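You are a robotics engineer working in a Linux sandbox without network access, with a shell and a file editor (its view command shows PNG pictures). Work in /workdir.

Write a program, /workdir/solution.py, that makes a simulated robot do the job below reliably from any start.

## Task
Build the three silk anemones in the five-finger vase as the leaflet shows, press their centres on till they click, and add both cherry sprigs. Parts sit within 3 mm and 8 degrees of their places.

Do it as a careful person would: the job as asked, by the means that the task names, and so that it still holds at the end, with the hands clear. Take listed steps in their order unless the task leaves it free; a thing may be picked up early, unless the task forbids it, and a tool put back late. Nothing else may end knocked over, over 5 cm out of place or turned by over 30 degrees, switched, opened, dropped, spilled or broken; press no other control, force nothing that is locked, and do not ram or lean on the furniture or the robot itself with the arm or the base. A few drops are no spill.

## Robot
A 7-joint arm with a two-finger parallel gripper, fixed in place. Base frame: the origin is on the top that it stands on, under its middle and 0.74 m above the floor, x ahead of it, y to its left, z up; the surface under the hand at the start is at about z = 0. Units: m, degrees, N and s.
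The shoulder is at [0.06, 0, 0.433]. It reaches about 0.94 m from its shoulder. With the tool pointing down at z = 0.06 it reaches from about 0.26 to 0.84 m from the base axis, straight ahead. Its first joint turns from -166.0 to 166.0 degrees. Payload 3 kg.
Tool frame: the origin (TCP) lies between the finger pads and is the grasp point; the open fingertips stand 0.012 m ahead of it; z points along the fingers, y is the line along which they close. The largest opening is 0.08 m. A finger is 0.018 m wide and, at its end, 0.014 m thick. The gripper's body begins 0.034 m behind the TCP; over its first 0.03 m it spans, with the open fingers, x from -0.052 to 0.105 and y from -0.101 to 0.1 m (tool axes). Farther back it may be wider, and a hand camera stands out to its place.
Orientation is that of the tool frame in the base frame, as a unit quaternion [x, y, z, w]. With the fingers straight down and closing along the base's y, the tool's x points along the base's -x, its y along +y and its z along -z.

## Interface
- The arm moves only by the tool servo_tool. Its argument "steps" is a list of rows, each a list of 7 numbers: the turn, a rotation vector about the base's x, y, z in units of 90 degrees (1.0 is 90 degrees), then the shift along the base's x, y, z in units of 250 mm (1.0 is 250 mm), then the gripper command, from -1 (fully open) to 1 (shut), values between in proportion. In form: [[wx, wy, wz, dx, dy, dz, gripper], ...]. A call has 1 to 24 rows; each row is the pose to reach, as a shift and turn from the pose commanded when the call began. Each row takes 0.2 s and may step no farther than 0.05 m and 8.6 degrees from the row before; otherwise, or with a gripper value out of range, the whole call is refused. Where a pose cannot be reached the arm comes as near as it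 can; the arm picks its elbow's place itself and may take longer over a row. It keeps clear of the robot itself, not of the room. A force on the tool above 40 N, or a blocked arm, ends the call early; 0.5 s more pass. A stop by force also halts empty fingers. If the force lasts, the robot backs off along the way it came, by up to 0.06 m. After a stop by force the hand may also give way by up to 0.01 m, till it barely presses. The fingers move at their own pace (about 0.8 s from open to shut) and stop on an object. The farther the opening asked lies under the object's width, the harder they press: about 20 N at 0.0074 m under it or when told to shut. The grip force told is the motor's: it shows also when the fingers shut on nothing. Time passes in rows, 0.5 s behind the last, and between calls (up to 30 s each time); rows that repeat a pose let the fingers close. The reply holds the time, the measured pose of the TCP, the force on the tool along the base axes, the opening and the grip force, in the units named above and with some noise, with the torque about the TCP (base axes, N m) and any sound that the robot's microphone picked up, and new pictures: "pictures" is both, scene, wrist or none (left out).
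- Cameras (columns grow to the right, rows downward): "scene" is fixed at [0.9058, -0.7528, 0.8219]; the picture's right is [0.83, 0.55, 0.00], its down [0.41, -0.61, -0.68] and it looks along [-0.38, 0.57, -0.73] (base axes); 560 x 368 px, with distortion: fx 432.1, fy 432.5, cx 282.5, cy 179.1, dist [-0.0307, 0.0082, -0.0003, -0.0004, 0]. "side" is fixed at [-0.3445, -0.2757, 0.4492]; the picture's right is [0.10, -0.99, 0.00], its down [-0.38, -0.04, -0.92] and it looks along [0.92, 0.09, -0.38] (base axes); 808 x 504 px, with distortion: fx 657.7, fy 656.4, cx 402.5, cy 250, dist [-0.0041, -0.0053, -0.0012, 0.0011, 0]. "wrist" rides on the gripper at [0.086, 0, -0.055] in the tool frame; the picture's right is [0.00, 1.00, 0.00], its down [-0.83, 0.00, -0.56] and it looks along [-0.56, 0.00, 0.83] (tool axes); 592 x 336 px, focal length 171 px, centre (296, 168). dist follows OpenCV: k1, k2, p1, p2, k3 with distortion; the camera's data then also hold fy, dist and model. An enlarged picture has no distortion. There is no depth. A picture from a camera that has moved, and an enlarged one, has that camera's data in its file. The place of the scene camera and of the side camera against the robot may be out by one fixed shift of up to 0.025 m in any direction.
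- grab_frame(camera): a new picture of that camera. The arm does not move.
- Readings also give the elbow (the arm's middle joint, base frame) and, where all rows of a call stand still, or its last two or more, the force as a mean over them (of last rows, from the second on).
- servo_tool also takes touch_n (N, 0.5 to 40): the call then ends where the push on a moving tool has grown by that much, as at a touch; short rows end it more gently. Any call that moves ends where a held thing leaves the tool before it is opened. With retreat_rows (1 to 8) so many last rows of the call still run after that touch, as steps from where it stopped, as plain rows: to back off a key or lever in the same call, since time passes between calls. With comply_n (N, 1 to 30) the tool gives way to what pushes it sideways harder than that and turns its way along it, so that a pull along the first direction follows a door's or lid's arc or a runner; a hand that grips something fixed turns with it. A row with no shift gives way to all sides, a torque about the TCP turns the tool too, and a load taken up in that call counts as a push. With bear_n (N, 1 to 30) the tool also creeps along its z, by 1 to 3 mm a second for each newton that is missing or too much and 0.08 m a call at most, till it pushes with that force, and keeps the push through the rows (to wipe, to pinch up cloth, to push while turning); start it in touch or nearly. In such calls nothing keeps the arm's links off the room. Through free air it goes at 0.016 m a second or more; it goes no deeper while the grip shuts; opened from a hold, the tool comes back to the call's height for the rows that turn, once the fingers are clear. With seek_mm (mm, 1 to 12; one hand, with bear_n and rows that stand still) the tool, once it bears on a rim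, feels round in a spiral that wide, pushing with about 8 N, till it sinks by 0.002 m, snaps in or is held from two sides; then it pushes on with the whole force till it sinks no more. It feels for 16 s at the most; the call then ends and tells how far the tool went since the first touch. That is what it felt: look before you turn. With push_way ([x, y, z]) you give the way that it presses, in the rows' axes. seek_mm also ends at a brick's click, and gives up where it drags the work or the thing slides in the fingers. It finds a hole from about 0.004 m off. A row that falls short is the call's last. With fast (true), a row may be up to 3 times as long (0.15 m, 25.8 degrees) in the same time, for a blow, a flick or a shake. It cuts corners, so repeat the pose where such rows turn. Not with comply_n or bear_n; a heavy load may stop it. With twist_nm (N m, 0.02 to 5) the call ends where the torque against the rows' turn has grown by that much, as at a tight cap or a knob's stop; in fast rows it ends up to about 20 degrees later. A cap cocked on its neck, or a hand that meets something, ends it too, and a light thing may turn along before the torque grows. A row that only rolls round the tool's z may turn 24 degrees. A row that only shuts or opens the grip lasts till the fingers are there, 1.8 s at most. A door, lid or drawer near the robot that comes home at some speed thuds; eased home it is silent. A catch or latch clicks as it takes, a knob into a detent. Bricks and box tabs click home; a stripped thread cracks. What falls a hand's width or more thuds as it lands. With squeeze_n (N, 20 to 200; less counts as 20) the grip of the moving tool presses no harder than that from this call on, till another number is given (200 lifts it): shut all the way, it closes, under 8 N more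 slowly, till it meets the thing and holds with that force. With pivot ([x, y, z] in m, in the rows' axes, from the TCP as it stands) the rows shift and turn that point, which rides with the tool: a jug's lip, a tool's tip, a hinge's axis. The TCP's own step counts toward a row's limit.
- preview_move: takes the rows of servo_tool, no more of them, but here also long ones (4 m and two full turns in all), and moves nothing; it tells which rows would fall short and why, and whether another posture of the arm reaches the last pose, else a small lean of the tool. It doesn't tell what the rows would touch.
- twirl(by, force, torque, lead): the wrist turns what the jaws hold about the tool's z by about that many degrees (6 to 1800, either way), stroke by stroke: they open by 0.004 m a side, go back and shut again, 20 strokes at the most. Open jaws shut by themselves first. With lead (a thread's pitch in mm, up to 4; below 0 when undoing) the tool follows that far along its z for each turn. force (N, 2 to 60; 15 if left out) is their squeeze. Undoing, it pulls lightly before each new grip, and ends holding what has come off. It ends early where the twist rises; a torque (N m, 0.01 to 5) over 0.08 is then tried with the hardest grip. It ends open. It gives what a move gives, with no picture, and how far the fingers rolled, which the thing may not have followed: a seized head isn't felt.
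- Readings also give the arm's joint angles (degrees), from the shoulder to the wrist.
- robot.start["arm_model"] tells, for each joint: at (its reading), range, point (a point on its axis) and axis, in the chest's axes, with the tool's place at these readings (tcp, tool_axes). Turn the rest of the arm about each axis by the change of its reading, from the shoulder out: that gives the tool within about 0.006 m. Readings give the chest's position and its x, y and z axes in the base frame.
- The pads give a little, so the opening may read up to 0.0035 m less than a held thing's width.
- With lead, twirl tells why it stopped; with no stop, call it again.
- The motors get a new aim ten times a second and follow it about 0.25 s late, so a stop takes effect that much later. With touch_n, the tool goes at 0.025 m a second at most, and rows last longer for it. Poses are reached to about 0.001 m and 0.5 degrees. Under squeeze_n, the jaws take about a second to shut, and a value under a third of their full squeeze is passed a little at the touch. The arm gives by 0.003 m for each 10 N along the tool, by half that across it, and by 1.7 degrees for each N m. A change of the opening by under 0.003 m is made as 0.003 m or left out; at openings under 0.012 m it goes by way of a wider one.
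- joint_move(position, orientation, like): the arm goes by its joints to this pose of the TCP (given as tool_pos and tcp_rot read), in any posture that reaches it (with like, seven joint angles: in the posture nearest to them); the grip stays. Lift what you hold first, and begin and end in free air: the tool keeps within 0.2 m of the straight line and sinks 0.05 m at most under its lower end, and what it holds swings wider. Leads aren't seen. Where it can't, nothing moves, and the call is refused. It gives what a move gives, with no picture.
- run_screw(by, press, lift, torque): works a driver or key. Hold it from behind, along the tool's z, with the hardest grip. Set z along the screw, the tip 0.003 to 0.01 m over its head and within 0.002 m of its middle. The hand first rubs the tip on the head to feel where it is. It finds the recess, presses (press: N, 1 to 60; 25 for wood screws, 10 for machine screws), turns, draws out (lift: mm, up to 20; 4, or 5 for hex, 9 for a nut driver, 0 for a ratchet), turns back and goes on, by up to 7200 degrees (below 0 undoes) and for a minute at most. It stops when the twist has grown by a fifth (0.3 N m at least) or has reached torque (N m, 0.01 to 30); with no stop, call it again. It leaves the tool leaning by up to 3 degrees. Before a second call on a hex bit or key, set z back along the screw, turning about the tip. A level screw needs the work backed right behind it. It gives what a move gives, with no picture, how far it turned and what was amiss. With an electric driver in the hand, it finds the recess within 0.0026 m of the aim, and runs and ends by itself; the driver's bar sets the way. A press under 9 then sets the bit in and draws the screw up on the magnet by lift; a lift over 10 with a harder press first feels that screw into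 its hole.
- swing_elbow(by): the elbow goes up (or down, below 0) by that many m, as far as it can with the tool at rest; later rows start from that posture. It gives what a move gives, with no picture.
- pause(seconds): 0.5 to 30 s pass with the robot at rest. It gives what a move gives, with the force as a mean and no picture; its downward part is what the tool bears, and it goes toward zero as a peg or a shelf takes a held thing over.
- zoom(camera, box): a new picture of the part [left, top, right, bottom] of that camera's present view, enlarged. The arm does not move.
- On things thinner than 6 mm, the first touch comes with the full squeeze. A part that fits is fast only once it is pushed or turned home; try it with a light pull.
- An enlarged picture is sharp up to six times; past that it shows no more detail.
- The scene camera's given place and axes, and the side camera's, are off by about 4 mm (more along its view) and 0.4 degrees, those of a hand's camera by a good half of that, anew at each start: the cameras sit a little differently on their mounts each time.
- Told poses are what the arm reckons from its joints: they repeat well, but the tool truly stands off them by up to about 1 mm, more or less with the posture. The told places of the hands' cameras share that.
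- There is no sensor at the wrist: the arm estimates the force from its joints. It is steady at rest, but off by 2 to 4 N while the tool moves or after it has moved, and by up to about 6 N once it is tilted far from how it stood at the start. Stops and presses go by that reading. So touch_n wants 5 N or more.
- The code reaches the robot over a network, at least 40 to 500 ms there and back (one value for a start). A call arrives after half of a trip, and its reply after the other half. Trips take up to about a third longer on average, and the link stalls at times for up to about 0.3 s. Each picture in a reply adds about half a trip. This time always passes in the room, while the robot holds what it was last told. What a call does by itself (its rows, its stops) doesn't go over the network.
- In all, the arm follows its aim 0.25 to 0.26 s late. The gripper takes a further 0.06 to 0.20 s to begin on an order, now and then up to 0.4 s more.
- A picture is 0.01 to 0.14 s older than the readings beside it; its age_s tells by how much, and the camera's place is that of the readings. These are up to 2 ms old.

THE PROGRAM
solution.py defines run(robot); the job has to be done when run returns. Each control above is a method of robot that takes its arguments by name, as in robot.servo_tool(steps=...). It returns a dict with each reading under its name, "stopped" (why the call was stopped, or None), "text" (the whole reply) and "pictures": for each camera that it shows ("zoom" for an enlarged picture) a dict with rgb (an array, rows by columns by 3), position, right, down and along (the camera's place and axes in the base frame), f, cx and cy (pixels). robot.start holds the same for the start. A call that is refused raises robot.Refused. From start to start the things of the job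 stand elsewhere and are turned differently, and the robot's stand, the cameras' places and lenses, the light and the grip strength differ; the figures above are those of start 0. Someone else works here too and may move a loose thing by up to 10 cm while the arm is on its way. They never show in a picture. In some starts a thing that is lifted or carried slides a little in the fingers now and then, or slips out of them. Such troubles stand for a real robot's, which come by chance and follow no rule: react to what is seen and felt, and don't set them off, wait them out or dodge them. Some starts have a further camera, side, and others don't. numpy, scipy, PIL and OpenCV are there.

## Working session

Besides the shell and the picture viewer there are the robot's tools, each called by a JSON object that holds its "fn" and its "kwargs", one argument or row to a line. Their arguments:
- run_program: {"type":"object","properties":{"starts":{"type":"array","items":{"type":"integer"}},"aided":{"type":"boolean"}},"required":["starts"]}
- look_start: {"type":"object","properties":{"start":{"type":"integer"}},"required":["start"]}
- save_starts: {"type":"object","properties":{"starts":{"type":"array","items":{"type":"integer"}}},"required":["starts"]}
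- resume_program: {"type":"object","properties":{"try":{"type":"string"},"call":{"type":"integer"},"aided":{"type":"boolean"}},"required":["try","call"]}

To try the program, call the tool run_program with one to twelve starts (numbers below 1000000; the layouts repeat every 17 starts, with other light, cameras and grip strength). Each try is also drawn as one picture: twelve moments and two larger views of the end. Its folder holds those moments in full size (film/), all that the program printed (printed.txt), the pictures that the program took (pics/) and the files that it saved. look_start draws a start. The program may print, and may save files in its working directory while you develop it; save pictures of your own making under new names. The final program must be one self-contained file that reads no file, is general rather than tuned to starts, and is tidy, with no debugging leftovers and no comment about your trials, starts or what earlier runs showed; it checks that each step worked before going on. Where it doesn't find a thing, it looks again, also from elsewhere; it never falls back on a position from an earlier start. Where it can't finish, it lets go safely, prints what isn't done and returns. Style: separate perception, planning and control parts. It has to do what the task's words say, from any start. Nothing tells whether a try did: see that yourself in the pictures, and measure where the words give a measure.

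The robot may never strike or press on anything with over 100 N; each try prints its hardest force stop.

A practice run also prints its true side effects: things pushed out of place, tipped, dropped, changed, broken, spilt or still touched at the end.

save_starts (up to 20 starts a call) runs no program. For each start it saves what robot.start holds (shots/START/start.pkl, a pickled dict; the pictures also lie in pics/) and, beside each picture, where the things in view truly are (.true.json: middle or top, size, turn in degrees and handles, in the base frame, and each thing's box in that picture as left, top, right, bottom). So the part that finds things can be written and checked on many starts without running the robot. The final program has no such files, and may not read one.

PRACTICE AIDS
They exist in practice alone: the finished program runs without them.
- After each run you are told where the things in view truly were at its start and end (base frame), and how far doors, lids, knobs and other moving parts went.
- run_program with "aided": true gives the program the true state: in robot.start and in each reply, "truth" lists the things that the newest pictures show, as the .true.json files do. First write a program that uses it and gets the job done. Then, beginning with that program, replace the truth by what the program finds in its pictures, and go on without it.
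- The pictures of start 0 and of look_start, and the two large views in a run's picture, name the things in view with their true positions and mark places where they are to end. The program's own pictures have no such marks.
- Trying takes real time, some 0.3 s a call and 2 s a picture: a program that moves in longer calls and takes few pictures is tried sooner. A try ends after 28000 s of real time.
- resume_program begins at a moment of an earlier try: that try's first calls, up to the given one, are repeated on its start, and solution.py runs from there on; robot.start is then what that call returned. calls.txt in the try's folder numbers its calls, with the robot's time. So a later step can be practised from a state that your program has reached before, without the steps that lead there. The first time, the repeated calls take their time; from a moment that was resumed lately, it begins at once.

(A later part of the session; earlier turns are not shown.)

{"fn": "run_program", "kwargs": {
  "starts": [133,134,135,136,137,138,139,140,141,142,143,144],
  "aided": true
}}

```text
start 133: the program ran to its end; ended at 1357 s after 1040 calls; force stops 0; side effects: none; picture: runs/063_start133/film.png
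truly, at the start (base frame, m): five-finger vase middle [0.393, -0.195, 0.04], turned -180.0 degrees; short flower stem middle [0.064, -0.153, 0.065], turned -6.0 degrees; calyx middle [-0.019, -0.188, 0.005], turned 17.0 degrees; large petal ring middle [0.403, -0.397, 0.009], turned -15.0 degrees; small petal ring middle [0.716, -0.273, 0.008], turned -37.0 degrees; long flower stem middle [0.195, -0.167, 0.083], turned -6.0 degrees; calyx middle [0.394, -0.096, 0.005], turned 112.0 degrees; large petal ring middle [0.831, -0.208, 0.009], turned 25.0 degrees; small petal ring middle [0.556, -0.246, 0.008], turned -12.0 degrees; short flower stem middle [0.108, -0.157, 0.065], turned -6.0 degrees; calyx middle [0.271, -0.408, 0.005], turned 153.0 degrees; large petal ring middle [0.559, -0.361, 0.009], turned 108.0 degrees; small petal ring middle [0.748, -0.403, 0.008], turned -32.0 degrees; cherry blossom sprig middle [0.239, -0.171, 0.063], turned -6.0 degrees; cherry blossom sprig middle [0.152, -0.162, 0.063], turned -6.0 degrees; flower centre middle [0.188, -0.034, 0.01], turned 127.0 degrees
truly, at the end (base frame, m): five-finger vase middle [0.393, -0.195, 0.04], turned -180.0 degrees; short flower stem middle [0.3, -0.195, 0.106], turned 63.0 degrees; calyx middle [0.393, -0.195, 0.182], turned 96.0 degrees; large petal ring middle [0.285, -0.196, 0.155], turned 13.0 degrees; small petal ring middle [0.284, -0.195, 0.158], turned -16.0 degrees; long flower stem middle [0.393, -0.195, 0.126], turned 4.0 degrees; calyx middle [0.497, -0.195, 0.142], turned 123.0 degrees; large petal ring middle [0.393, -0.196, 0.196], turned 114.0 degrees; small petal ring middle [0.393, -0.195, 0.199], turned -52.0 degrees; short flower stem middle [0.486, -0.195,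 0.106], turned 0.0 degrees; calyx middle [0.289, -0.195, 0.142], turned -180.0 degrees; large petal ring middle [0.501, -0.194, 0.155], turned 87.0 degrees; small petal ring middle [0.502, -0.195, 0.158], turned -1.0 degrees; cherry blossom sprig middle [0.586, -0.232, 0.009], turned 50.0 degrees; cherry blossom sprig middle [0.347, -0.195, 0.105], turned -90.0 degrees; flower centre middle [0.504, -0.195, 0.165], turned -17.0 degrees
Not done: the sprig for tube 4: it can't be taken so that it would go on.

start 134: the program ran to its end; ended at 716 s after 623 calls; force stops 0; side effects: none; picture: runs/063_start134/film.png
truly, at the start (base frame, m): five-finger vase middle [0.518, -0.197, 0.04], turned 92.0 degrees; short flower stem middle [0.202, -0.087, 0.065], turned -2.0 degrees; calyx middle [0.204, -0.268, 0.005], turned -54.0 degrees; large petal ring middle [0.804, -0.042, 0.009], turned 76.0 degrees; small petal ring middle [0.784, -0.194, 0.008], turned -163.0 degrees; long flower stem middle [0.334, -0.091, 0.083], turned -2.0 degrees; calyx middle [0.17, -0.323, 0.005], turned 99.0 degrees; large petal ring middle [0.701, -0.308, 0.009], turned -153.0 degrees; small petal ring middle [0.613, -0.296, 0.008], turned 94.0 degrees; short flower stem middle [0.246, -0.088, 0.065], turned -2.0 degrees; calyx middle [0.449, -0.021, 0.005], turned -33.0 degrees; large petal ring middle [0.64, -0.103, 0.009], turned -134.0 degrees; small petal ring middle [0.83, -0.128, 0.008], turned 2.0 degrees; cherry blossom sprig middle [0.378, -0.092, 0.063], turned -2.0 degrees; cherry blossom sprig middle [0.29, -0.089, 0.063], turned -2.0 degrees; flower centre middle [0.343, -0.23, 0.01], turned 26.0 degrees
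truly, at the end (base frame, m): five-finger vase middle [0.518, -0.197, 0.04], turned 92.0 degrees; short flower stem middle [0.514, -0.105, 0.106], turned -13.0 degrees; calyx middle [0.518, -0.198, 0.182], turned -45.0 degrees; large petal ring middle [0.522, -0.305, 0.156], turned 35.0 degrees; small petal ring middle [0.522, -0.305, 0.158], turned 159.0 degrees; long flower stem middle [0.518, -0.197, 0.126], turned -31.0 degrees; calyx middle [0.513, -0.094, 0.142], turned 179.0 degrees; large petal ring middle [0.518, -0.197, 0.196], turned -164.0 degrees; small petal ring middle [0.517, -0.197, 0.199], turned 104.0 degrees; short flower stem middle [0.521, -0.29, 0.106], turned -13.0 degrees; calyx middle [0.522, -0.301, 0.142], turned -72.0 degrees; large petal ring middle [0.513, -0.09, 0.156], turned -165.0 degrees; small petal ring middle [0.513, -0.089, 0.158], turned 40.0 degrees; cherry blossom sprig middle [0.519, -0.244, 0.105], turned -57.0 degrees; cherry blossom sprig middle [0.516, -0.151, 0.105], turned 92.0 degrees; flower centre middle [0.522, -0.307, 0.165], turned 15.0 degrees
Done: three anemones and two sprigs stand in the vase.

start 135: the program ran to its end; ended at 850 s after 628 calls; force stops 0; side effects: none; picture: runs/063_start135/film.png
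truly, at the start (base frame, m): five-finger vase middle [0.485, 0.23, 0.04], turned -128.0 degrees; short flower stem middle [0.178, 0.106, 0.065], turned 41.0 degrees; calyx middle [0.291, 0.369, 0.005], turned 99.0 degrees; large petal ring middle [0.752, 0.411, 0.009], turned 48.0 degrees; small petal ring middle [0.684, 0.273, 0.008], turned -66.0 degrees; long flower stem middle [0.277, 0.193, 0.083], turned 41.0 degrees; calyx middle [0.314, 0.052, 0.005], turned -118.0 degrees; large petal ring middle [0.365, 0.296, 0.009], turned 8.0 degrees; small petal ring middle [0.612, 0.161, 0.008], turned 47.0 degrees; short flower stem middle [0.211, 0.135, 0.065], turned 41.0 degrees; calyx middle [0.308, -0.071, 0.005], turned 52.0 degrees; large petal ring middle [0.613, 0.506, 0.009], turned 91.0 degrees; small petal ring middle [0.58, 0.382, 0.008], turned -7.0 degrees; cherry blossom sprig middle [0.311, 0.222, 0.063], turned 41.0 degrees; cherry blossom sprig middle [0.244, 0.164, 0.063], turned 41.0 degrees; flower centre middle [0.475, 0.099, 0.01], turned -149.0 degrees
truly, at the end (base frame, m): five-finger vase middle [0.485, 0.23, 0.04], turned -128.0 degrees; short flower stem middle [0.543, 0.303, 0.106], turned 22.0 degrees; calyx middle [0.421, 0.148, 0.142], turned 131.0 degrees; large petal ring middle [0.418, 0.145, 0.155], turned -70.0 degrees; small petal ring middle [0.418, 0.144, 0.158], turned 15.0 degrees; long flower stem middle [0.485, 0.23, 0.126], turned -7.0 degrees; calyx middle [0.55, 0.312, 0.142], turned -113.0 degrees; large petal ring middle [0.486, 0.23, 0.196], turned 8.0 degrees; small petal ring middle [0.485, 0.23, 0.199], turned 68.0 degrees; short flower stem middle [0.428, 0.157, 0.106], turned 21.0 degrees; calyx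 middle [0.486, 0.23, 0.182], turned 76.0 degrees; large petal ring middle [0.552, 0.315, 0.155], turned 49.0 degrees; small petal ring middle [0.553, 0.316, 0.158], turned -76.0 degrees; cherry blossom sprig middle [0.456, 0.194, 0.105], turned 52.0 degrees; cherry blossom sprig middle [0.514, 0.266, 0.105], turned 51.0 degrees; flower centre middle [0.485, 0.23, 0.206], turned -99.0 degrees
Done: three anemones and two sprigs stand in the vase.

start 136: the program ran to its end; ended at 1243 s after 848 calls; force stops 0; side effects: none; picture: runs/063_start136/film.png
truly, at the start (base frame, m): five-finger vase middle [0.414, -0.091, 0.04], turned 113.0 degrees; short flower stem middle [0.116, -0.239, 0.065], turned -5.0 degrees; calyx middle [0.28, -0.115, 0.005], turned -140.0 degrees; large petal ring middle [0.663, -0.184, 0.009], turned -86.0 degrees; small petal ring middle [0.807, -0.299, 0.008], turned -158.0 degrees; long flower stem middle [0.247, -0.25, 0.083], turned -5.0 degrees; calyx middle [0.473, -0.255, 0.005], turned -57.0 degrees; large petal ring middle [0.787, -0.162, 0.009], turned 142.0 degrees; small petal ring middle [0.585, -0.229, 0.008], turned 93.0 degrees; short flower stem middle [0.16, -0.243, 0.065], turned -5.0 degrees; calyx middle [0.35, -0.257, 0.005], turned 139.0 degrees; large petal ring middle [0.692, -0.359, 0.009], turned 139.0 degrees; small petal ring middle [0.496, -0.336, 0.008], turned 37.0 degrees; cherry blossom sprig middle [0.291, -0.254, 0.063], turned -5.0 degrees; cherry blossom sprig middle [0.203, -0.247, 0.063], turned -5.0 degrees; flower centre middle [0.53, -0.238, 0.01], turned 74.0 degrees
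truly, at the end (base frame, m): five-finger vase middle [0.414, -0.091, 0.04], turned 113.0 degrees; short flower stem middle [0.378, -0.005, 0.106], turned 83.0 degrees; calyx middle [0.454, -0.187, 0.142], turned -126.0 degrees; large petal ring middle [0.456, -0.19, 0.155], turned -112.0 degrees; small petal ring middle [0.456, -0.191, 0.158], turned 144.0 degrees; long flower stem middle [0.414, -0.091, 0.126], turned 20.0 degrees; calyx middle [0.374, 0.006, 0.142], turned -57.0 degrees; large petal ring middle [0.414, -0.09, 0.196], turned 115.0 degrees; small petal ring middle [0.414, -0.091, 0.199], turned 60.0 degrees; short flower stem middle [0.45, -0.176, 0.106], turned -8.0 degrees; calyx middle [0.414, -0.091, 0.182], turned 102.0 degrees; large petal ring middle [0.372, 0.009, 0.155], turned 161.0 degrees; small petal ring middle [0.372, 0.009, 0.158], turned 80.0 degrees; cherry blossom sprig middle [0.432, -0.133, 0.105], turned 24.0 degrees; cherry blossom sprig middle [0.396, -0.048, 0.105], turned 138.0 degrees; flower centre middle [0.371, 0.011, 0.165], turned 94.0 degrees
Done: three anemones and two sprigs stand in the vase.

start 137: the program ran to its end; ended at 1071 s after 696 calls; force stops 0; side effects: none; picture: runs/063_start137/film.png
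truly, at the start (base frame, m): five-finger vase middle [0.527, -0.178, 0.04], turned 122.0 degrees; short flower stem middle [0.84, -0.119, 0.065], turned 180.0 degrees; calyx middle [0.826, -0.023, 0.005], turned 94.0 degrees; large petal ring middle [0.206, -0.119, 0.009], turned 138.0 degrees; small petal ring middle [0.374, 0.048, 0.008], turned 127.0 degrees; long flower stem middle [0.708, -0.119, 0.083], turned 180.0 degrees; calyx middle [0.82, -0.178, 0.005], turned 41.0 degrees; large petal ring middle [0.197, 0.006, 0.009], turned -102.0 degrees; small petal ring middle [0.552, 0.063, 0.008], turned -147.0 degrees; short flower stem middle [0.796, -0.119, 0.065], turned 180.0 degrees; calyx middle [0.562, -0.024, 0.005], turned -31.0 degrees; large petal ring middle [0.327, -0.071, 0.009], turned -178.0 degrees; small petal ring middle [0.291, 0.007, 0.008], turned -23.0 degrees; cherry blossom sprig middle [0.664, -0.119, 0.063], turned 180.0 degrees; cherry blossom sprig middle [0.752, -0.119, 0.063], turned 180.0 degrees; flower centre middle [0.783, 0.047, 0.01], turned -27.0 degrees
truly, at the end (base frame, m): five-finger vase middle [0.527, -0.178, 0.04], turned 122.0 degrees; short flower stem middle [0.478, -0.099, 0.106], turned -166.0 degrees; calyx middle [0.472, -0.09, 0.142], turned 114.0 degrees; large petal ring middle [0.584, -0.27, 0.155], turned -44.0 degrees; small petal ring middle [0.584, -0.271, 0.158], turned 72.0 degrees; long flower stem middle [0.527, -0.178, 0.126], turned 142.0 degrees; large petal ring middle [0.526, -0.178, 0.196], turned 169.0 degrees; small petal ring middle [0.527, -0.178, 0.199], turned 144.0 degrees; short flower stem middle [0.576, -0.257, 0.106], turned 124.0 degrees; calyx middle [0.582, -0.267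, 0.142], turned -44.0 degrees; large petal ring middle [0.47, -0.087, 0.156], turned 132.0 degrees; small petal ring middle [0.47, -0.086, 0.158], turned -75.0 degrees; cherry blossom sprig middle [0.552, -0.217, 0.105], turned 151.0 degrees; cherry blossom sprig middle [0.502, -0.139, 0.105], turned -28.0 degrees; flower centre middle [0.469, -0.085, 0.165], turned 52.0 degrees; flower centre middle [0.585, -0.272, 0.165], turned 55.0 degrees
Done: three anemones and two sprigs stand in the vase.

start 138: the program ran to its end; ended at 818 s after 677 calls; force stops 0; side effects: none; picture: runs/063_start138/film.png
truly, at the start (base frame, m): five-finger vase middle [0.394, -0.279, 0.04], turned -91.0 degrees; short flower stem middle [0.103, -0.203, 0.065], turned -3.0 degrees; calyx middle [0.229, -0.283, 0.005], turned 49.0 degrees; large petal ring middle [0.532, -0.12, 0.009], turned -122.0 degrees; small petal ring middle [0.597, -0.25, 0.008], turned 172.0 degrees; long flower stem middle [0.235, -0.21, 0.083], turned -3.0 degrees; calyx middle [0.13, -0.344, 0.005], turned -156.0 degrees; large petal ring middle [0.726, -0.169, 0.009], turned -130.0 degrees; small petal ring middle [0.732, -0.269, 0.008], turned -138.0 degrees; short flower stem middle [0.147, -0.205, 0.065], turned -3.0 degrees; calyx middle [0.185, -0.002, 0.005], turned 78.0 degrees; large petal ring middle [0.407, -0.093, 0.009], turned 93.0 degrees; small petal ring middle [0.515, -0.341, 0.008], turned 140.0 degrees; cherry blossom sprig middle [0.279, -0.212, 0.063], turned -3.0 degrees; cherry blossom sprig middle [0.191, -0.208, 0.063], turned -3.0 degrees; flower centre middle [0.49, -0.239, 0.01], turned -149.0 degrees
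truly, at the end (base frame, m): five-finger vase middle [0.394, -0.279, 0.04], turned -91.0 degrees; short flower stem middle [0.396, -0.186, 0.106], turned 34.0 degrees; calyx middle [0.394, -0.279, 0.182], turned 85.0 degrees; large petal ring middle [0.392, -0.386, 0.156], turned -172.0 degrees; small petal ring middle [0.392, -0.387, 0.158], turned 135.0 degrees; long flower stem middle [0.394, -0.279, 0.126], turned -3.0 degrees; calyx middle [0.396, -0.175, 0.142], turned -158.0 degrees; large petal ring middle [0.394, -0.279, 0.196], turned -137.0 degrees; small petal ring middle [0.394, -0.278, 0.199], turned 166.0 degrees; short flower stem middle [0.392, -0.371, 0.106], turned 16.0 degrees; large petal ring middle [0.396, -0.171, 0.155], turned -81.0 degrees; small petal ring middle [0.396, -0.17, 0.158], turned 121.0 degrees; cherry blossom sprig middle [0.393, -0.325, 0.105], turned -31.0 degrees; cherry blossom sprig middle [0.395, -0.233, 0.105], turned 114.0 degrees; flower centre middle [0.394, -0.279, 0.206], turned -168.0 degrees; flower centre middle [0.392, -0.388, 0.165], turned 152.0 degrees
Done: three anemones and two sprigs stand in the vase.

start 139: the program ran to its end; ended at 796 s after 646 calls; force stops 0; side effects: none; picture: runs/063_start139/film.png
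truly, at the start (base frame, m): five-finger vase middle [0.451, -0.011, 0.04], turned 95.0 degrees; short flower stem middle [0.177, -0.204, 0.065], turned 20.0 degrees; calyx middle [0.298, -0.323, 0.005], turned -109.0 degrees; large petal ring middle [0.776, -0.167, 0.009], turned -113.0 degrees; small petal ring middle [0.55, -0.08, 0.008], turned 34.0 degrees; long flower stem middle [0.301, -0.159, 0.083], turned 20.0 degrees; calyx middle [0.349, -0.073, 0.005], turned 171.0 degrees; large petal ring middle [0.551, -0.211, 0.009], turned -157.0 degrees; small petal ring middle [0.424, -0.167, 0.008], turned 7.0 degrees; short flower stem middle [0.218, -0.189, 0.065], turned 20.0 degrees; calyx middle [0.207, -0.267, 0.005], turned -12.0 degrees; large petal ring middle [0.387, -0.312, 0.009], turned -149.0 degrees; small petal ring middle [0.637, -0.308, 0.008], turned -49.0 degrees; cherry blossom sprig middle [0.342, -0.144, 0.063], turned 20.0 degrees; cherry blossom sprig middle [0.259, -0.174, 0.063], turned 20.0 degrees; flower centre middle [0.326, 0.001, 0.01], turned -124.0 degrees
truly, at the end (base frame, m): five-finger vase middle [0.451, -0.011, 0.04], turned 95.0 degrees; short flower stem middle [0.442, 0.082, 0.106], turned 35.0 degrees; calyx middle [0.461, -0.114, 0.142], turned -110.0 degrees; large petal ring middle [0.461, -0.117, 0.156], turned -145.0 degrees; small petal ring middle [0.461, -0.119, 0.158], turned 14.0 degrees; long flower stem middle [0.451, -0.011, 0.126], turned 71.0 degrees; calyx middle [0.452, -0.011, 0.182], turned 162.0 degrees; large petal ring middle [0.451, -0.01, 0.196], turned -178.0 degrees; small petal ring middle [0.451, -0.011, 0.199], turned 68.0 degrees; short flower stem middle [0.46, -0.103, 0.106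], turned 15.0 degrees; calyx middle [0.441, 0.093, 0.142], turned 87.0 degrees; large petal ring middle [0.441, 0.097, 0.155], turned -69.0 degrees; small petal ring middle [0.441, 0.098, 0.158], turned 20.0 degrees; cherry blossom sprig middle [0.455, -0.057, 0.105], turned -85.0 degrees; cherry blossom sprig middle [0.447, 0.035, 0.105], turned 127.0 degrees; flower centre middle [0.451, -0.011, 0.206], turned -134.0 degrees
Done: three anemones and two sprigs stand in the vase.

start 140: the program ran to its end; ended at 955 s after 663 calls; force stops 0; side effects: none; picture: runs/063_start140/film.png
truly, at the start (base frame, m): five-finger vase middle [0.524, 0.069, 0.04], turned -89.0 degrees; short flower stem middle [0.234, 0.014, 0.065], turned 0.0 degrees; calyx middle [0.334, 0.136, 0.005], turned -132.0 degrees; large petal ring middle [0.53, -0.134, 0.009], turned 62.0 degrees; small petal ring middle [0.797, 0.07, 0.008], turned -19.0 degrees; long flower stem middle [0.366, 0.014, 0.083], turned 0.0 degrees; calyx middle [0.401, -0.047, 0.005], turned 44.0 degrees; large petal ring middle [0.741, -0.072, 0.009], turned -73.0 degrees; small petal ring middle [0.635, -0.186, 0.008], turned -16.0 degrees; short flower stem middle [0.278, 0.014, 0.065], turned 0.0 degrees; calyx middle [0.242, -0.127, 0.005], turned 87.0 degrees; large petal ring middle [0.884, -0.168, 0.009], turned -155.0 degrees; small petal ring middle [0.866, 0.02, 0.008], turned -88.0 degrees; cherry blossom sprig middle [0.41, 0.014, 0.063], turned 0.0 degrees; cherry blossom sprig middle [0.322, 0.014, 0.063], turned 0.0 degrees; flower centre middle [0.391, -0.098, 0.01], turned 17.0 degrees
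truly, at the end (base frame, m): five-finger vase middle [0.524, 0.069, 0.04], turned -89.0 degrees; short flower stem middle [0.522, 0.162, 0.106], turned -28.0 degrees; calyx middle [0.525, -0.034, 0.142], turned 167.0 degrees; large petal ring middle [0.526, -0.038, 0.155], turned 54.0 degrees; small petal ring middle [0.526, -0.039, 0.158], turned -56.0 degrees; long flower stem middle [0.523, 0.069, 0.126], turned -5.0 degrees; calyx middle [0.524, 0.069, 0.182], turned -5.0 degrees; large petal ring middle [0.524, 0.069, 0.196], turned -73.0 degrees; small petal ring middle [0.523, 0.069, 0.199], turned -9.0 degrees; short flower stem middle [0.525, -0.023, 0.106], turned 7.0 degrees; calyx middle [0.522, 0.174, 0.142], turned 107.0 degrees; large petal ring middle [0.522, 0.178, 0.155], turned -96.0 degrees; small petal ring middle [0.521, 0.178, 0.158], turned -35.0 degrees; cherry blossom sprig middle [0.524, 0.023, 0.105], turned -149.0 degrees; cherry blossom sprig middle [0.523, 0.116, 0.105], turned 61.0 degrees; flower centre middle [0.525, -0.04, 0.165], turned -4.0 degrees
Done: three anemones and two sprigs stand in the vase.

start 141: the program ran to its end; ended at 1035 s after 714 calls; force stops 0; side effects: fl blue inner on the floor; picture: runs/063_start141/film.png
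truly, at the start (base frame, m): five-finger vase middle [0.572, 0.391, 0.04], turned -49.0 degrees; short flower stem middle [0.181, 0.083, 0.065], turned 30.0 degrees; calyx middle [0.318, 0.044, 0.005], turned 102.0 degrees; large petal ring middle [0.689, 0.421, 0.009], turned -98.0 degrees; small petal ring middle [0.686, 0.248, 0.008], turned -158.0 degrees; long flower stem middle [0.296, 0.148, 0.083], turned 30.0 degrees; calyx middle [0.44, 0.047, 0.005], turned -94.0 degrees; large petal ring middle [0.579, 0.541, 0.009], turned -59.0 degrees; small petal ring middle [0.338, 0.278, 0.008], turned 43.0 degrees; short flower stem middle [0.22, 0.104, 0.065], turned 30.0 degrees; calyx middle [0.299, 0.334, 0.005], turned -136.0 degrees; large petal ring middle [0.61, 0.2, 0.009], turned 40.0 degrees; small petal ring middle [0.782, 0.344, 0.008], turned 53.0 degrees; cherry blossom sprig middle [0.334, 0.169, 0.063], turned 30.0 degrees; cherry blossom sprig middle [0.258, 0.126, 0.063], turned 30.0 degrees; flower centre middle [0.327, -0.09, 0.01], turned -104.0 degrees
truly, at the end (base frame, m): five-finger vase middle [0.572, 0.391, 0.04], turned -49.0 degrees; short flower stem middle [0.511, 0.46, 0.106], turned -17.0 degrees; calyx middle [0.572, 0.391, 0.182], turned 149.0 degrees; large petal ring middle [0.643, 0.31, 0.156], turned -116.0 degrees; small petal ring middle [0.643, 0.309, 0.158], turned -127.0 degrees; long flower stem middle [0.572, 0.391, 0.126], turned 8.0 degrees; calyx middle [0.503, 0.469, 0.142], turned -24.0 degrees; large petal ring middle [0.572, 0.391, 0.196], turned -97.0 degrees; small petal ring middle [0.572, 0.391, 0.199], turned 34.0 degrees; short flower stem middle [0.633, 0.321, 0.106], turned 89.0 degrees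; calyx middle [0.64, 0.313, 0.142], turned -158.0 degrees; large petal ring middle [0.501, 0.472, 0.155], turned 78.0 degrees; small petal ring middle [0.851, 0.238, -0.732], turned -120.0 degrees; cherry blossom sprig middle [0.602, 0.356, 0.105], turned 12.0 degrees; cherry blossom sprig middle [0.541, 0.425, 0.105], turned 106.0 degrees; flower centre middle [0.327, -0.09, 0.01], turned -104.0 degrees
Not done: the blue small ring for tube 5: it isn't to be seen.
Not done: the centre for tube 5: the part under it is lacking.

start 142: the program ran to its end; ended at 811 s after 671 calls; force stops 0; side effects: none; picture: runs/063_start142/film.png
truly, at the start (base frame, m): five-finger vase middle [0.36, -0.308, 0.04], turned -93.0 degrees; short flower stem middle [-0.067, -0.206, 0.065], turned 7.0 degrees; calyx middle [0.306, -0.056, 0.005], turned -26.0 degrees; large petal ring middle [0.62, -0.384, 0.009], turned 157.0 degrees; small petal ring middle [0.702, -0.188, 0.008], turned 69.0 degrees; long flower stem middle [0.064, -0.189, 0.083], turned 7.0 degrees; calyx middle [-0.16, -0.267, 0.005], turned -148.0 degrees; large petal ring middle [0.557, -0.27, 0.009], turned -47.0 degrees; small petal ring middle [0.202, -0.333, 0.008], turned -43.0 degrees; short flower stem middle [-0.023, -0.2, 0.065], turned 7.0 degrees; calyx middle [0.129, -0.357, 0.005], turned 97.0 degrees; large petal ring middle [0.196, -0.216, 0.009], turned -28.0 degrees; small petal ring middle [0.759, -0.309, 0.008], turned -6.0 degrees; cherry blossom sprig middle [0.108, -0.183, 0.063], turned 7.0 degrees; cherry blossom sprig middle [0.021, -0.194, 0.063], turned 7.0 degrees; flower centre middle [0.186, -0.085, 0.01], turned 162.0 degrees
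truly, at the end (base frame, m): five-finger vase middle [0.36, -0.308, 0.04], turned -94.0 degrees; short flower stem middle [0.353, -0.401, 0.106], turned 115.0 degrees; calyx middle [0.359, -0.308, 0.182], turned -35.0 degrees; large petal ring middle [0.352, -0.416, 0.155], turned 119.0 degrees; small petal ring middle [0.353, -0.417, 0.158], turned 15.0 degrees; long flower stem middle [0.359, -0.308, 0.126], turned 48.0 degrees; calyx middle [0.366, -0.204, 0.142], turned -100.0 degrees; large petal ring middle [0.359, -0.309, 0.196], turned -84.0 degrees; small petal ring middle [0.359, -0.308, 0.199], turned -32.0 degrees; short flower stem middle [0.366, -0.216, 0.106], turned 117.0 degrees; calyx middle [0.353, -0.412, 0.142], turned 119.0 degrees; large petal ring middle [0.366, -0.2, 0.155], turned -65.0 degrees; small petal ring middle [0.367, -0.199, 0.158], turned 62.0 degrees; cherry blossom sprig middle [0.362, -0.262, 0.105], turned 146.0 degrees; cherry blossom sprig middle [0.356, -0.355, 0.105], turned -3.0 degrees; flower centre middle [0.359, -0.308, 0.206], turned 122.0 degrees
Done: three anemones and two sprigs stand in the vase.

start 143: the simulator could not run this start; take another

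start 144: the program ran to its end; ended at 831 s after 655 calls; force stops 0; side effects: none; picture: runs/063_start144/film.png
truly, at the start (base frame, m): five-finger vase middle [0.46, -0.08, 0.04], turned 13.0 degrees; short flower stem middle [0.186, 0.076, 0.065], turned -10.0 degrees; calyx middle [0.308, -0.212, 0.005], turned -22.0 degrees; large petal ring middle [0.696, -0.239, 0.009], turned -39.0 degrees; small petal ring middle [0.648, -0.141, 0.008], turned -94.0 degrees; long flower stem middle [0.316, 0.053, 0.083], turned -10.0 degrees; calyx middle [0.102, -0.146, 0.005], turned -22.0 degrees; large petal ring middle [0.644, -0.022, 0.009], turned 116.0 degrees; small petal ring middle [0.59, -0.227, 0.008], turned -52.0 degrees; short flower stem middle [0.23, 0.068, 0.065], turned -10.0 degrees; calyx middle [0.185, -0.189, 0.005], turned 167.0 degrees; large petal ring middle [0.456, -0.24, 0.009], turned 122.0 degrees; small petal ring middle [0.794, -0.255, 0.008], turned -44.0 degrees; cherry blossom sprig middle [0.359, 0.045, 0.063], turned -10.0 degrees; cherry blossom sprig middle [0.273, 0.061, 0.063], turned -10.0 degrees; flower centre middle [0.375, -0.174, 0.01], turned -166.0 degrees
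truly, at the end (base frame, m): five-finger vase middle [0.46, -0.08, 0.04], turned 13.0 degrees; short flower stem middle [0.55, -0.059, 0.106], turned -60.0 degrees; calyx middle [0.36, -0.105, 0.142], turned 17.0 degrees; large petal ring middle [0.356, -0.106, 0.155], turned -42.0 degrees; small petal ring middle [0.355, -0.106, 0.158], turned -83.0 degrees; long flower stem middle [0.46, -0.08, 0.126], turned -51.0 degrees; calyx middle [0.461, -0.08, 0.182], turned 48.0 degrees; large petal ring middle [0.461, -0.081, 0.196], turned 29.0 degrees; small petal ring middle [0.46, -0.081, 0.199], turned -22.0 degrees; short flower stem middle [0.37, -0.102, 0.106], turned -40.0 degrees; calyx middle [0.561, -0.056, 0.142], turned -150.0 degrees; large petal ring middle [0.565, -0.056, 0.156], turned 60.0 degrees; small petal ring middle [0.566, -0.055, 0.158], turned -15.0 degrees; cherry blossom sprig middle [0.415, -0.091, 0.106], turned -159.0 degrees; cherry blossom sprig middle [0.505, -0.07, 0.105], turned -38.0 degrees; flower centre middle [0.567, -0.055, 0.165], turned -137.0 degrees
Done: three anemones and two sprigs stand in the vase.
```

```bash
cd /workdir && python3 dev/rep.py 63 | cut -c1-900
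```

```text
063_start133  
  : [38] set_down centre; [51] find dark centre [0.38 0.05 0.01]; [63] FALLEN centre (array([382.91, 48.49, 10.15]), array([0., 0., 1.])) 0.69;
  1 sprig pink: [592] elbow swung 0.068 0.027 [ -7. 4. -50. 172. 7. 36. -5.] [-10. 15. -40. 170. 26. 32. -18.]; [596] elbow swung 0.125 0.045 [-10. 15. -40. 170. 26. 32. -18.] [ -6. -5. -58. 173. -8. 40. 5.];
  3 sprig pink: [624] pick Missing the sprig isn't where it should be; [624] find pink sprig [ 0.24 -0.17 0.06]; [633] pick Missing the sprig isn't where it should be; [633] find pink sprig [ 0.24 -0.17 0.06]; [638] reach false; [638] travel Trouble no free way for the arm; [668] measure_entry false; [688] held not seen; [703] held not seen; [718] held not seen; [732] measure_entry false; [732] place VaseMoved the vase isn't where it was; [732] look_again !!; [814] slid 5.6 w 17.1 held [ 42.1 1.04 105.53] [-0.37 -0. -0.93]; [814] bring Trouble no way to put the sprig in place; [814] set_down sprig; [825] find pink sprig [ 0.59 -0.22 0.03]; [837] FALLEN sprig (array([ 564.34, -224.87, 8.06]), array([ 0.87, -0.49, -0. ])) 0.82; [846] set_down sprig; [851] find pink sprig [ 0.59 -0.22 0.01]; [863] FALLEN sprig (array([ 586.25, -219.89, 7.13]), array([ 0.64, -0.77, 0. ])) 0.85; [872] set_dow
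  low: at[33]0.19 at[33]0.19 at[33]0.20 at[33]0.21 at[33]0.22 at[33]0.17 at[33]0.19 at[33]0.21 at[33]0.19 <genexpr><pin[77]0.44 <genexpr><pin[77]0.43 <genexpr><pin[84]0.38 <genexpr><pin[84]0.38 <genexpr><pin[105]0.40 <genexpr><pin[105]0.40 at[130]0.00 at[130]0.00 at[130]0.00 at[130]0.00 at[130]0.00 at[130]0.00 at[130]0.00 at[130]0.00 at[130]0.00 at[130]0.00 at[132]0.00 at[132]0.00 at[132]0.00 at[132]0.00 at[132]0.00 at[132]0.00 at[132]0.00 at[132]0.00 at[132]0.00 at[132]0.00 mouth<m_entry[137]0.00 mouth<m_entry[142]0.00
063_start134  
  0 short stem green: [65] elbow swung 0.087 0.045 [ 16. 19. -34. 164. 27. 37. -196.] [ 20. 4. -45. 167. 8. 43. -182.; [79] slid 5.3 w 4.7 held [57.89 -0.48 92.15] [-0.54 0. -0.84];
  4 short stem green: [116] slid 6.9 w 4.7 held [73.69 -0.56 79.65] [-0.68 0. -0.74];
063_start135  
  0 short stem green: [56] posture off [ 83. 0. -41. 170. 2. 39. 0.] [-45. -0. 45. 0. -0. -0. 0.];
  low: mouth<m_entry[22]0.37 at[27]0.23 at[27]0.27 at[27]0.22 at[27]0.10 at[27]0.09 at[27]0.21 at[27]0.20 at[27]0.22 at[27]0.23 mouth<m_entry[29]0.43
063_start136  
  0 short stem green: [79] slid 4.2 w 4.7 held [ 39.6 0.19 101.13] [-0.37 -0. -0.93];
  4 short stem green: [119] held not seen; [124] slid 11.5 w 4.0 held [45.54 -0.51 98.32] [-0.42 0. -0.91]; [126] slid 15.6 w 4.0 held [ 46.34 -0.25 112.23] [-0.37 0. -0.93];
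  0 centre dark: [477] ~ heard: thud | stopped: the held thing left the tool F [-0.3 -1.2 -0.6]; [478] check_hold Missing the centre isn't where it should be; [478] find dark centre [ 0.41 -0.33 0.11]; [489] FALLEN centre (array([ 378.66, -223.09, 10.34]), array([-0.18, 0.31, -0.94])) 0.68;
  2 centre dark: [577] pick Missing the centre isn't where it should be; [577] find dark centre [ 0.38 -0.22 0.01]; [588] FALLEN centre (array([ 379.07, -223.13, 8.56]), array([-0.96, 0.28, 0.02])) 0.39; [592] pick Missing the centre isn't where it should be; [592] find dark centre [ 0.38 -0.22 0.01]; [603] FALLEN centre (array([ 379.07, -222.83, 10.33]), array([-0.19, 0.31, -0.93])) 0.75; [610] pick Missing the centre isn't where it should be; [610] find dark centre [ 0.38 -0.22 0.01]; [621] FALLEN centre (array([ 379.36, -222.85, 8.51]), array([-0.95, 0.3 , -0. ])) 0.36; [625] pick Missing the centre isn't where it should be; [625] find dark centre [ 0.38 -0.22 0.01]; [636] FALLEN centre (array([ 379.1 , -222.94, 10.34]), array([-0.18, 0.31, -0.93])) 0.67; [643] pick Missing the centre isn't where it should be; [643] find dark centre [ 0.38 -0.22 0.01]; [654] FALLEN centre None 0.3; [6
  low: still_held[118]0.42 at[125]0.26 at[135]0.25 at[154]0.42 at[155]0.29
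063_start137  
  : [36] set_down white large ring; [59] find white large ring [ 0.46 -0.32 0.01]; [72] FALLEN large ring (array([ 462.46, -318.42, 9. ]), array([0., 0., 1.])) 0.86; [82] set_down white large ring; [89] find white large ring [ 0.47 -0.32 0.01]; [101] FALLEN large ring (array([ 469.9 , -320.59, 9. ]), array([0., 0., 1.])) 0.83;
  4 centre dark: [589] posture off [ 60. 0. -73. 158. -41. 15. -84.] [-68. -0. 68. -0. -1. 0. 1.];
  low: at[13]0.16
063_start138  
  : [39] set_down calyx; [55] find green calyx [ 0.63 -0.07 0.01]; [63] FALLEN calyx (array([635.82, -73.09, 5. ]), array([0., 0., 1.])) 0.94;
  4 large ring blue: [328] slid 7.9 w 56.5 held [-0.95 -1.58 14.68] [ 0.11 0.1 -0.99];
  low: at[33]0.22 at[33]0.23 at[33]0.26 at[33]0.28 at[33]0.21 at[33]0.21 at[33]0.21 at[33]0.21 at[33]0.23
063_start139  
  0 short stem green: [54] posture off [ -70. 0. 23. 170. -27. 28. -192.] [ 32. 0. -32. 0. -0. -0. 0.];
  4 short stem green: [115] slid 4.4 w 4.6 held [40.75 -0.78 99.79] [-0.37 0. -0.93];
  low: <genexpr><pin[79]0.35 <genexpr><pin[79]0.35
063_start140  
  4 short stem green: [123] slid 4.1 w 4.6 held [-77.25 -0.82 75.39] [ 0.72 0.01 -0.7 ]; [128] slid 4.1 w 4.6 held [-74.97 -0.75 77.91] [ 0.7 0.01 -0.71]; [130] slid 4.7 w 4.6 held [-77.38 -0.83 75.21] [ 0.73 -0. -0.69];
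  4 large ring blue: [302] elbow swung 0.087 0.045 [ -12. 93. 1. 42. 5. 5. -186.] [ -12. 78. 2. 65. 4. -2. -187.];
  4 centre dark: [533] still_holds false; [534] insert false;
  low: at[27]0.26 at[27]0.23 at[27]0.25 at[27]0.21 at[27]0.18 at[27]0.10 at[27]0.21 at[27]0.18 at[27]0.23 <genexpr><pin[81]0.44 still_held[110]0.29 still_held[114]0.44
063_start141  
  : [37] set_down red large ring; [53] find red large ring [0.48 0.27 0.01]; [61] FALLEN large ring (array([468.96, 280.99, 9. ]), array([0., 0., 1.])) 0.95;
  4 short stem green: [170] still_holds false; [171] insert false;
  4 small ring blue: [434] ~ heard: thud | stopped: the held thing left the tool F [-1.2 1.4 2.8]; [435] check_hold Missing the blue small ring isn't where it should be; [435] find blue small ring [0.79 0.29 0.09]; [446] FALLEN small ring (array([811.15, 295.81, 8. ]), array([-0., -0., -1.])) 0.96; [461] set_down blue small ring; [462] ~ stopped: the held thing left the tool F [-0.1 1.3 2. ]; [463] ~ heard: thud F [-0.1 1.3 1.6]; [463] check_hold Missing the blue small ring isn't where it should be; [463] find blue small ring [0.79 0.29 0.08]; [467] look_again !!; [479] look_again !!; [493] find blue small ring None; [493] look_again !!; [505] look_again !!; [517] take Lost it isn't to be seen; [517] GAVE UP it isn't to be seen;
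  low: <genexpr><pin[73]0.42
063_start142  
  4 short stem green: [125] slid 7.1 w 4.3 held [59.67 0.4 92.65] [-0.54 0. -0.84];
  4 centre dark: [529] still_holds false; [530] insert false;
  1 sprig pink: [621] DEPTH sprig 1 10.3 15.3; [622] insert false;
  3 sprig pink: [657] slid 4.2 w 17.5 held [75.5 -1.35 85.15] [-0.66 0.01 -0.75];
  low: still_held[109]0.30
063_start144  
  0 short stem green: [82] slid 5.7 w 4.6 held [73.3 -0.64 80.64] [-0.67 0. -0.74];
  4 large ring blue: [301] slid 8.6 w 58.6 held [ 3.2 -0.21 19.94] [ 0.11 0.03 -0.99];
  2 large ring white: [338] slid 4.2 w 58.1 held [-4.53 1.52 18.02] [ 0.33 -0.04 -0.94];
```

```bash
cd /workdir && awk -v a=585 -v b=820 -F'[][]' '$2>=a && $2<=b' runs/063_start133/log.txt | grep -v 'fit_fallen\|fit_from' | cut -c1-200 | awk '!(/fit_at/ && c[$1]++>0)' | head -90
```

```text
[586]    ~ heard: snap | stopped in row 6: TOUCH F [0.5 0.3 2. ]
[586] PRESS 12 0.21
[587] do_step 1 sprig pink cpu 104
[587] pick sprig [ 153.64 -164.08    6.  ] pitch -30 cost 1.84 q [-10.  -4. -53. 172.  -6.  40.   4.]
[591]   fit fit_part<fit_at [123] sup 0.99 vis 0.19 [-2.06  1.9   0.  ] [0.02 0.01 0.  ]
[592]    !! elbow swung 0.068 0.027 [ -7.   4. -50. 172.   7.  36.  -5.] [-10.  15. -40. 170.  26.  32. -18.]
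[594]   fit fit_part<fit_at [124] sup 0.63 vis 0.39 [-0.01 -0.3   0.01] [ 0.06 -0.03  0.  ]
[596]    !! elbow swung 0.125 0.045 [-10.  15. -40. 170.  26.  32. -18.] [ -6.  -5. -58. 173.  -8.  40.   5.]
[597] pick -> w 17.9 held [-57.22   0.31  98.47] [ 0.5  -0.   -0.87]
[609]   fit fit_part<fit_held_rod [125] sup 0.96 vis 0.74 [ 0.14 -0.02 -0.06] [-0.19  0.28  0.  ]
[609] measure_held -> 0.9 w 17.9 held [-56.6    0.62  98.69] [ 0.5  -0.01 -0.87]
[610]   fit fit_mouth<measure_entry [126] sup 0.66 vis 1.00 [0.22 0.26 0.02] [0. 0. 0.]
[614] SHOWN 1.0 0.0
[615] DEPTH sprig 1 12.7 12.3
[616] SHOWN 1.0 0.0
[619] do_step 3 sprig pink cpu 108
[619] pick sprig [ 241.38 -170.86    6.  ] pitch -10 cost 10.62 q [-27.   4.   0. 167. 121.   1.  52.]
[624]   fit fit_part<fit_at [130] sup 0.00 vis 0.00 [ 0.07 -1.17 -0.01] [ 0.18 -0.2   0.  ]
[624] !! pick Missing the sprig isn't where it should be
[624] find !! pink sprig [ 0.24 -0.17  0.06]
[628] find -> True
[628] pick sprig [ 241.38 -170.86    6.  ] pitch -10 cost 13.14 q [-27.   4.   0. 167. 121.   1.  52.]
[633]   fit fit_part<fit_at [132] sup 0.00 vis 0.00 [-0.34 -1.75 -0.  ] [ 0.2  -0.07  0.  ]
[633] !! pick Missing the sprig isn't where it should be
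[633] find !! pink sprig [ 0.24 -0.17  0.06]
[637] find -> True
[637] pick sprig [ 241.38 -170.86    6.  ] pitch -10 cost 16.24 q [ -96.    8.   33.  165. -132.    0.  -72.]
[638] !! reach false
[638] !! travel Trouble no free way for the arm
[638] pick sprig [ 241.38 -170.86    6.  ] pitch 20 cost 7.55 q [ -27.    1.   -9.  167.  144.   10. -160.]
[642]   fit fit_part<fit_at [134] sup 0.80 vis 0.92 [-1.13 -2.14 -0.  ] [0.33 0.26 0.  ]
[645]   fit fit_part<fit_at [135] sup 0.91 vis 1.03 [ 0.68 -0.42 -0.  ] [-0.08  0.8   0.  ]
[648] pick -> w 17.5 held [ 38.9    0.5  106.54] [-0.34 -0.   -0.94]
[667]   fit fit_part<fit_held_rod [136] sup 0.95 vis 0.08 [-0.08  0.08  0.04] [-0.21 -0.34  0.  ]
[667] measure_held -> 1.1 w 17.3 held [ 38.2    0.97 106.8 ] [-0.34 -0.   -0.94]
[668]   fit fit_mouth<measure_entry [137] sup 0.00 vis 0.00 [0. 0. 0.] [0. 0. 0.]
[668] !! measure_entry false
[688]   fit fit_part<fit_held_rod [138] sup 0.00 vis 0.00 [1.88 0.89 1.69] [-0.16  1.14  0.  ]
[688] !! held not seen
[703]   fit fit_part<fit_held_rod [139] sup 0.00 vis 0.00 [ 0.87 -0.43  0.81] [0.13 1.06 0.  ]
[703] !! held not seen
[718]   fit fit_part<fit_held_rod [140] sup 0.00 vis 0.00 [1.93 1.21 1.63] [-0.24  1.31  0.  ]
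[718] !! held not seen
[731]   fit fit_part<fit_held_rod [141] sup 0.59 vis 0.08 [-0.03  0.04  0.01] [-0.15 -0.14  0.  ]
[731] measure_held -> 0.5 w 17.3 held [ 37.9    1.28 106.91] [-0.33 -0.01 -0.94]
[732]   fit fit_mouth<measure_entry [142] sup 0.00 vis 0.00 [0. 0. 0.] [0. 0. 0.]
[732] !! measure_entry false
[732] !! place VaseMoved the vase isn't where it was
[732] look_again !!
[807]   fit fit_vase<locate_vase [149, 150] sup 0.48 vis 2.14 [ 0.03 -0.09  0.  ] [ 0.    0.   -0.03] [0.5  0.46]
[814]   fit fit_part<fit_held_rod [151] sup 0.95 vis 1.17 [0.19 0.23 0.12] [0.25 2.17 0.  ]
[814] !! slid 5.6 w 17.1 held [ 42.1    1.04 105.53] [-0.37 -0.   -0.93]
[814] !! bring Trouble no way to put the sprig in place
[814] set_down !! sprig
```

```bash
cd /workdir/dev && cat f.py && W=1 python3 f.py 3 0.8 63_133:130,131,132,133,134,135,136,137,138
```

```text
"""f.py cols scale run:n,n,n ... : montage of overlays (or plain pictures with p prefix)"""
from data import *
import os
ims=[]
for a in sys.argv[3:]:
    r,ns=a.split(':'); r='%03d_start%s'%(int(r.split('_')[0]),r.split('_')[1])
    for n in ns.split(','):
        f=f'/workdir/runs/{r}/f{int(n.strip("p")):03d}.png'
        if n[0]=='p' or not os.path.exists(f):
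            im=pic(r,int(n.strip('p'))).rgb.copy()
        else: im=cv2.imread(f)[:,:,::-1].copy()
        if not os.environ.get('W'): im=im[:,96:496].copy()
        cv2.putText(im,a.split(':')[0]+':'+n,(4,22),0,0.7,(255,255,0),2); ims.append(im)
mont(ims,int(sys.argv[1]),float(sys.argv[2]))
```

View /workdir/dev/m.png

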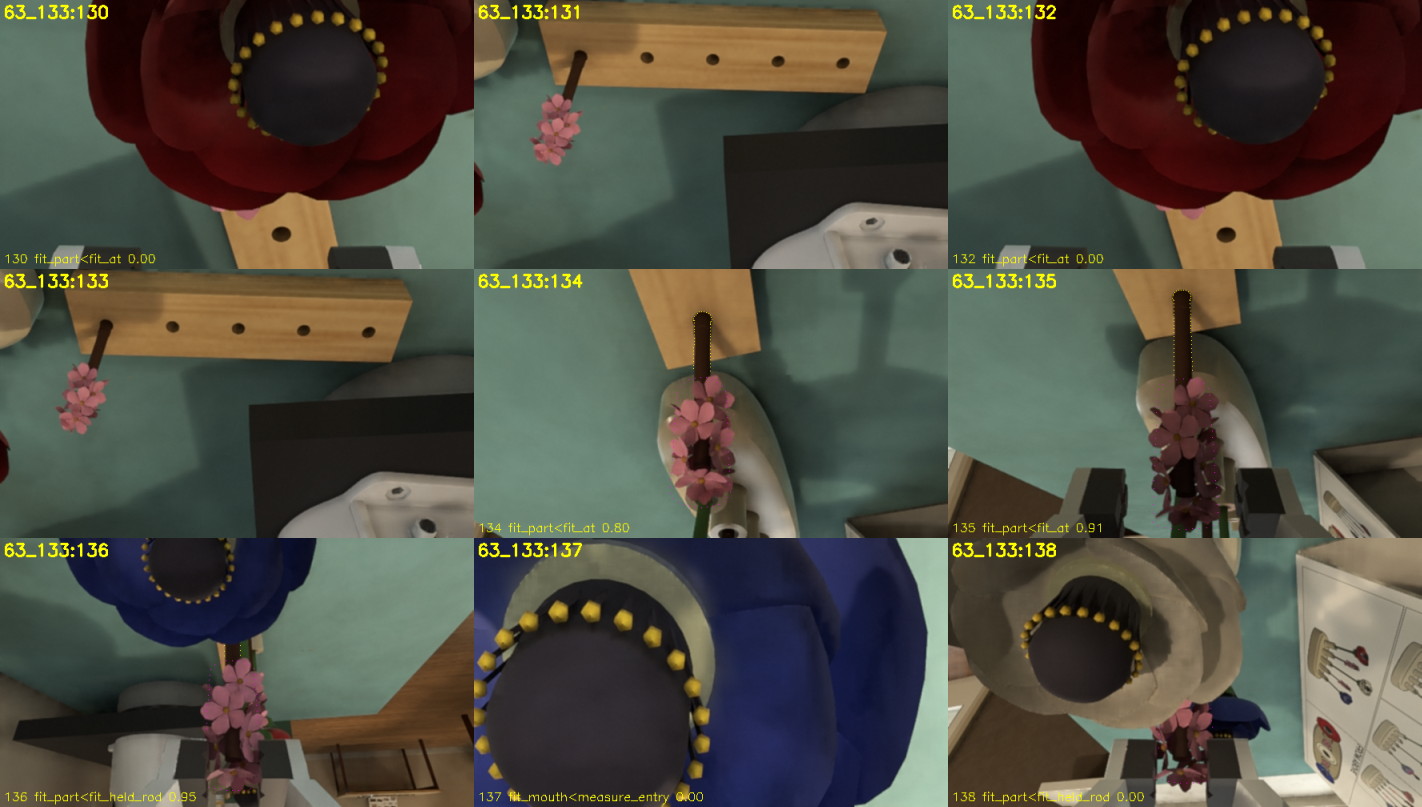

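```bash
cd /workdir && awk -v a=420 -v b=466 -F'[][]' '$2>=a && $2<=b' runs/063_start141/log.txt | grep -v 'fit_fallen\|fit_from' | cut -c1-200 | awk '!(/fit_at/ && c[$1]++>0)' | head -40; sed -n '425,465p' runs/063_start141/calls.txt | tr '\n' ';'; echo; grep -h -B30 "left the tool" runs/0[3-6]*/log.txt | grep "check_hold\|pick " | head -0; for f in runs/0[4-6]*/log.txt; do grep -A2 "left the tool" $f | grep -o "Missing the [a-z ]* isn't" | sed "s|^|$(dirname $f | cut -d/ -f2) |"; done | sed 's/Missing the //; s/ isn.t//' | tr '\n' ';'; ls -d runs/0[4-6]*/ | wc -l
```

```text
[422]   fit sits_home<sees_home [90] sup 0.96 vis 0.67 [ 0.2  -0.42  0.11] [0.5  0.36 0.  ]
[422] SEAT red small ring 0.11 0.6 0.96
[422] do_step 4 small ring blue cpu 60
[422] pick blue small ring [780.62 344.8    0.  ] pitch -40 cost 1.91 q [12. 77. 12. 55. 40. 45. 76.]
[426]   fit fit_part<fit_at [91] sup 0.98 vis 1.00 [ 0.6  -1.15 -0.04] [0. 0. 0.]
[429]   fit fit_part<fit_at [92] sup 0.96 vis 1.00 [ 0.19  0.07 -0.13] [0. 0. 0.]
[432] pick -> w 42.9 held [-13.89  -0.17  16.88] [ 0.64 -0.   -0.77]
[434]    ~ heard: thud | stopped: the held thing left the tool; the commanded pose is now the measured one F [-1.2  1.4  2.8]
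[435] !! check_hold Missing the blue small ring isn't where it should be
[435] find !! blue small ring [0.79 0.29 0.09]
[439] examine [801.72 301.32   0.  ]
[446] FALLEN small ring (array([811.15, 295.81,   8.  ]), array([-0., -0., -1.])) 0.96
[446] find -> True
[446] pick blue small ring [811.15 295.81  16.  ] pitch 135 cost 2.07 q [10. 74. 12. 64. 59. 31. 72.]
[452]   fit fit_part<fit_at [97] sup 0.97 vis 1.00 [-0.09  0.26 -0.13] [0. 0. 0.]
[455]   fit fit_part<fit_at [98] sup 0.91 vis 1.00 [-0.28  0.01 -0.2 ] [0. 0. 0.]
[461] pick -> w 43.2 held [ 1.79 -0.74  1.85] [-0.71  0.    0.7 ]
[461] set_down !! blue small ring
[462]    ~ stopped: the held thing left the tool; the commanded pose is now the measured one F [-0.1  1.3  2. ]
[463]    ~ heard: thud F [-0.1  1.3  1.6]
[463] !! check_hold Missing the blue small ring isn't where it should be
[463] find !! blue small ring [0.79 0.29 0.08]
425 607.9 s joint_move;426 608.2 s zoom;427 609.4 s servo_tool;428 611.5 s servo_tool;429 611.7 s zoom;430 613.2 s servo_tool;431 615.0 s servo_tool;432 617.1 s servo_tool;433 619.8 s joint_move;434 621.1 s joint_move;435 622.5 s servo_tool;436 624.1 s joint_move;437 624.5 s zoom;438 627.4 s joint_move;439 627.6 s zoom;440 630.2 s joint_move;441 631.4 s joint_move;442 631.8 s zoom;443 633.8 s joint_move;444 638.1 s joint_move;445 639.3 s joint_move;446 639.6 s zoom;447 642.3 s servo_tool;448 644.1 s joint_move;449 647.6 s joint_move;450 651.0 s joint_move;451 652.4 s joint_move;452 652.7 s zoom;453 654.0 s servo_tool;454 656.0 s servo_tool;455 656.4 s zoom;456 657.8 s servo_tool;457 659.0 s servo_tool;458 660.3 s servo_tool;459 661.5 s servo_tool;460 663.3 s servo_tool;461 665.3 s servo_tool;462 669.0 s joint_move;463 670.4 s servo_tool;464 672.4 s joint_move;465 672.7 s zoom;
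040_start21 blue small ring;040_start22 blue small ring;047_start89 blue small ring;047_start89 blue small ring;047_start94 white small ring;047_start96 long stem;053_start101 blue large ring;053_start103 white large ring;053_start105 white small ring;053_start108 calyx;053_start98 white small ring;056_start113 short stem;056_start114 short stem;056_start118 short stem;056_start119 short stem;059_start123 red small ring;059_start129 sprig;059_start131 centre;063_start136 centre;063_start141 blue small ring;063_start141 blue small ring;83
```

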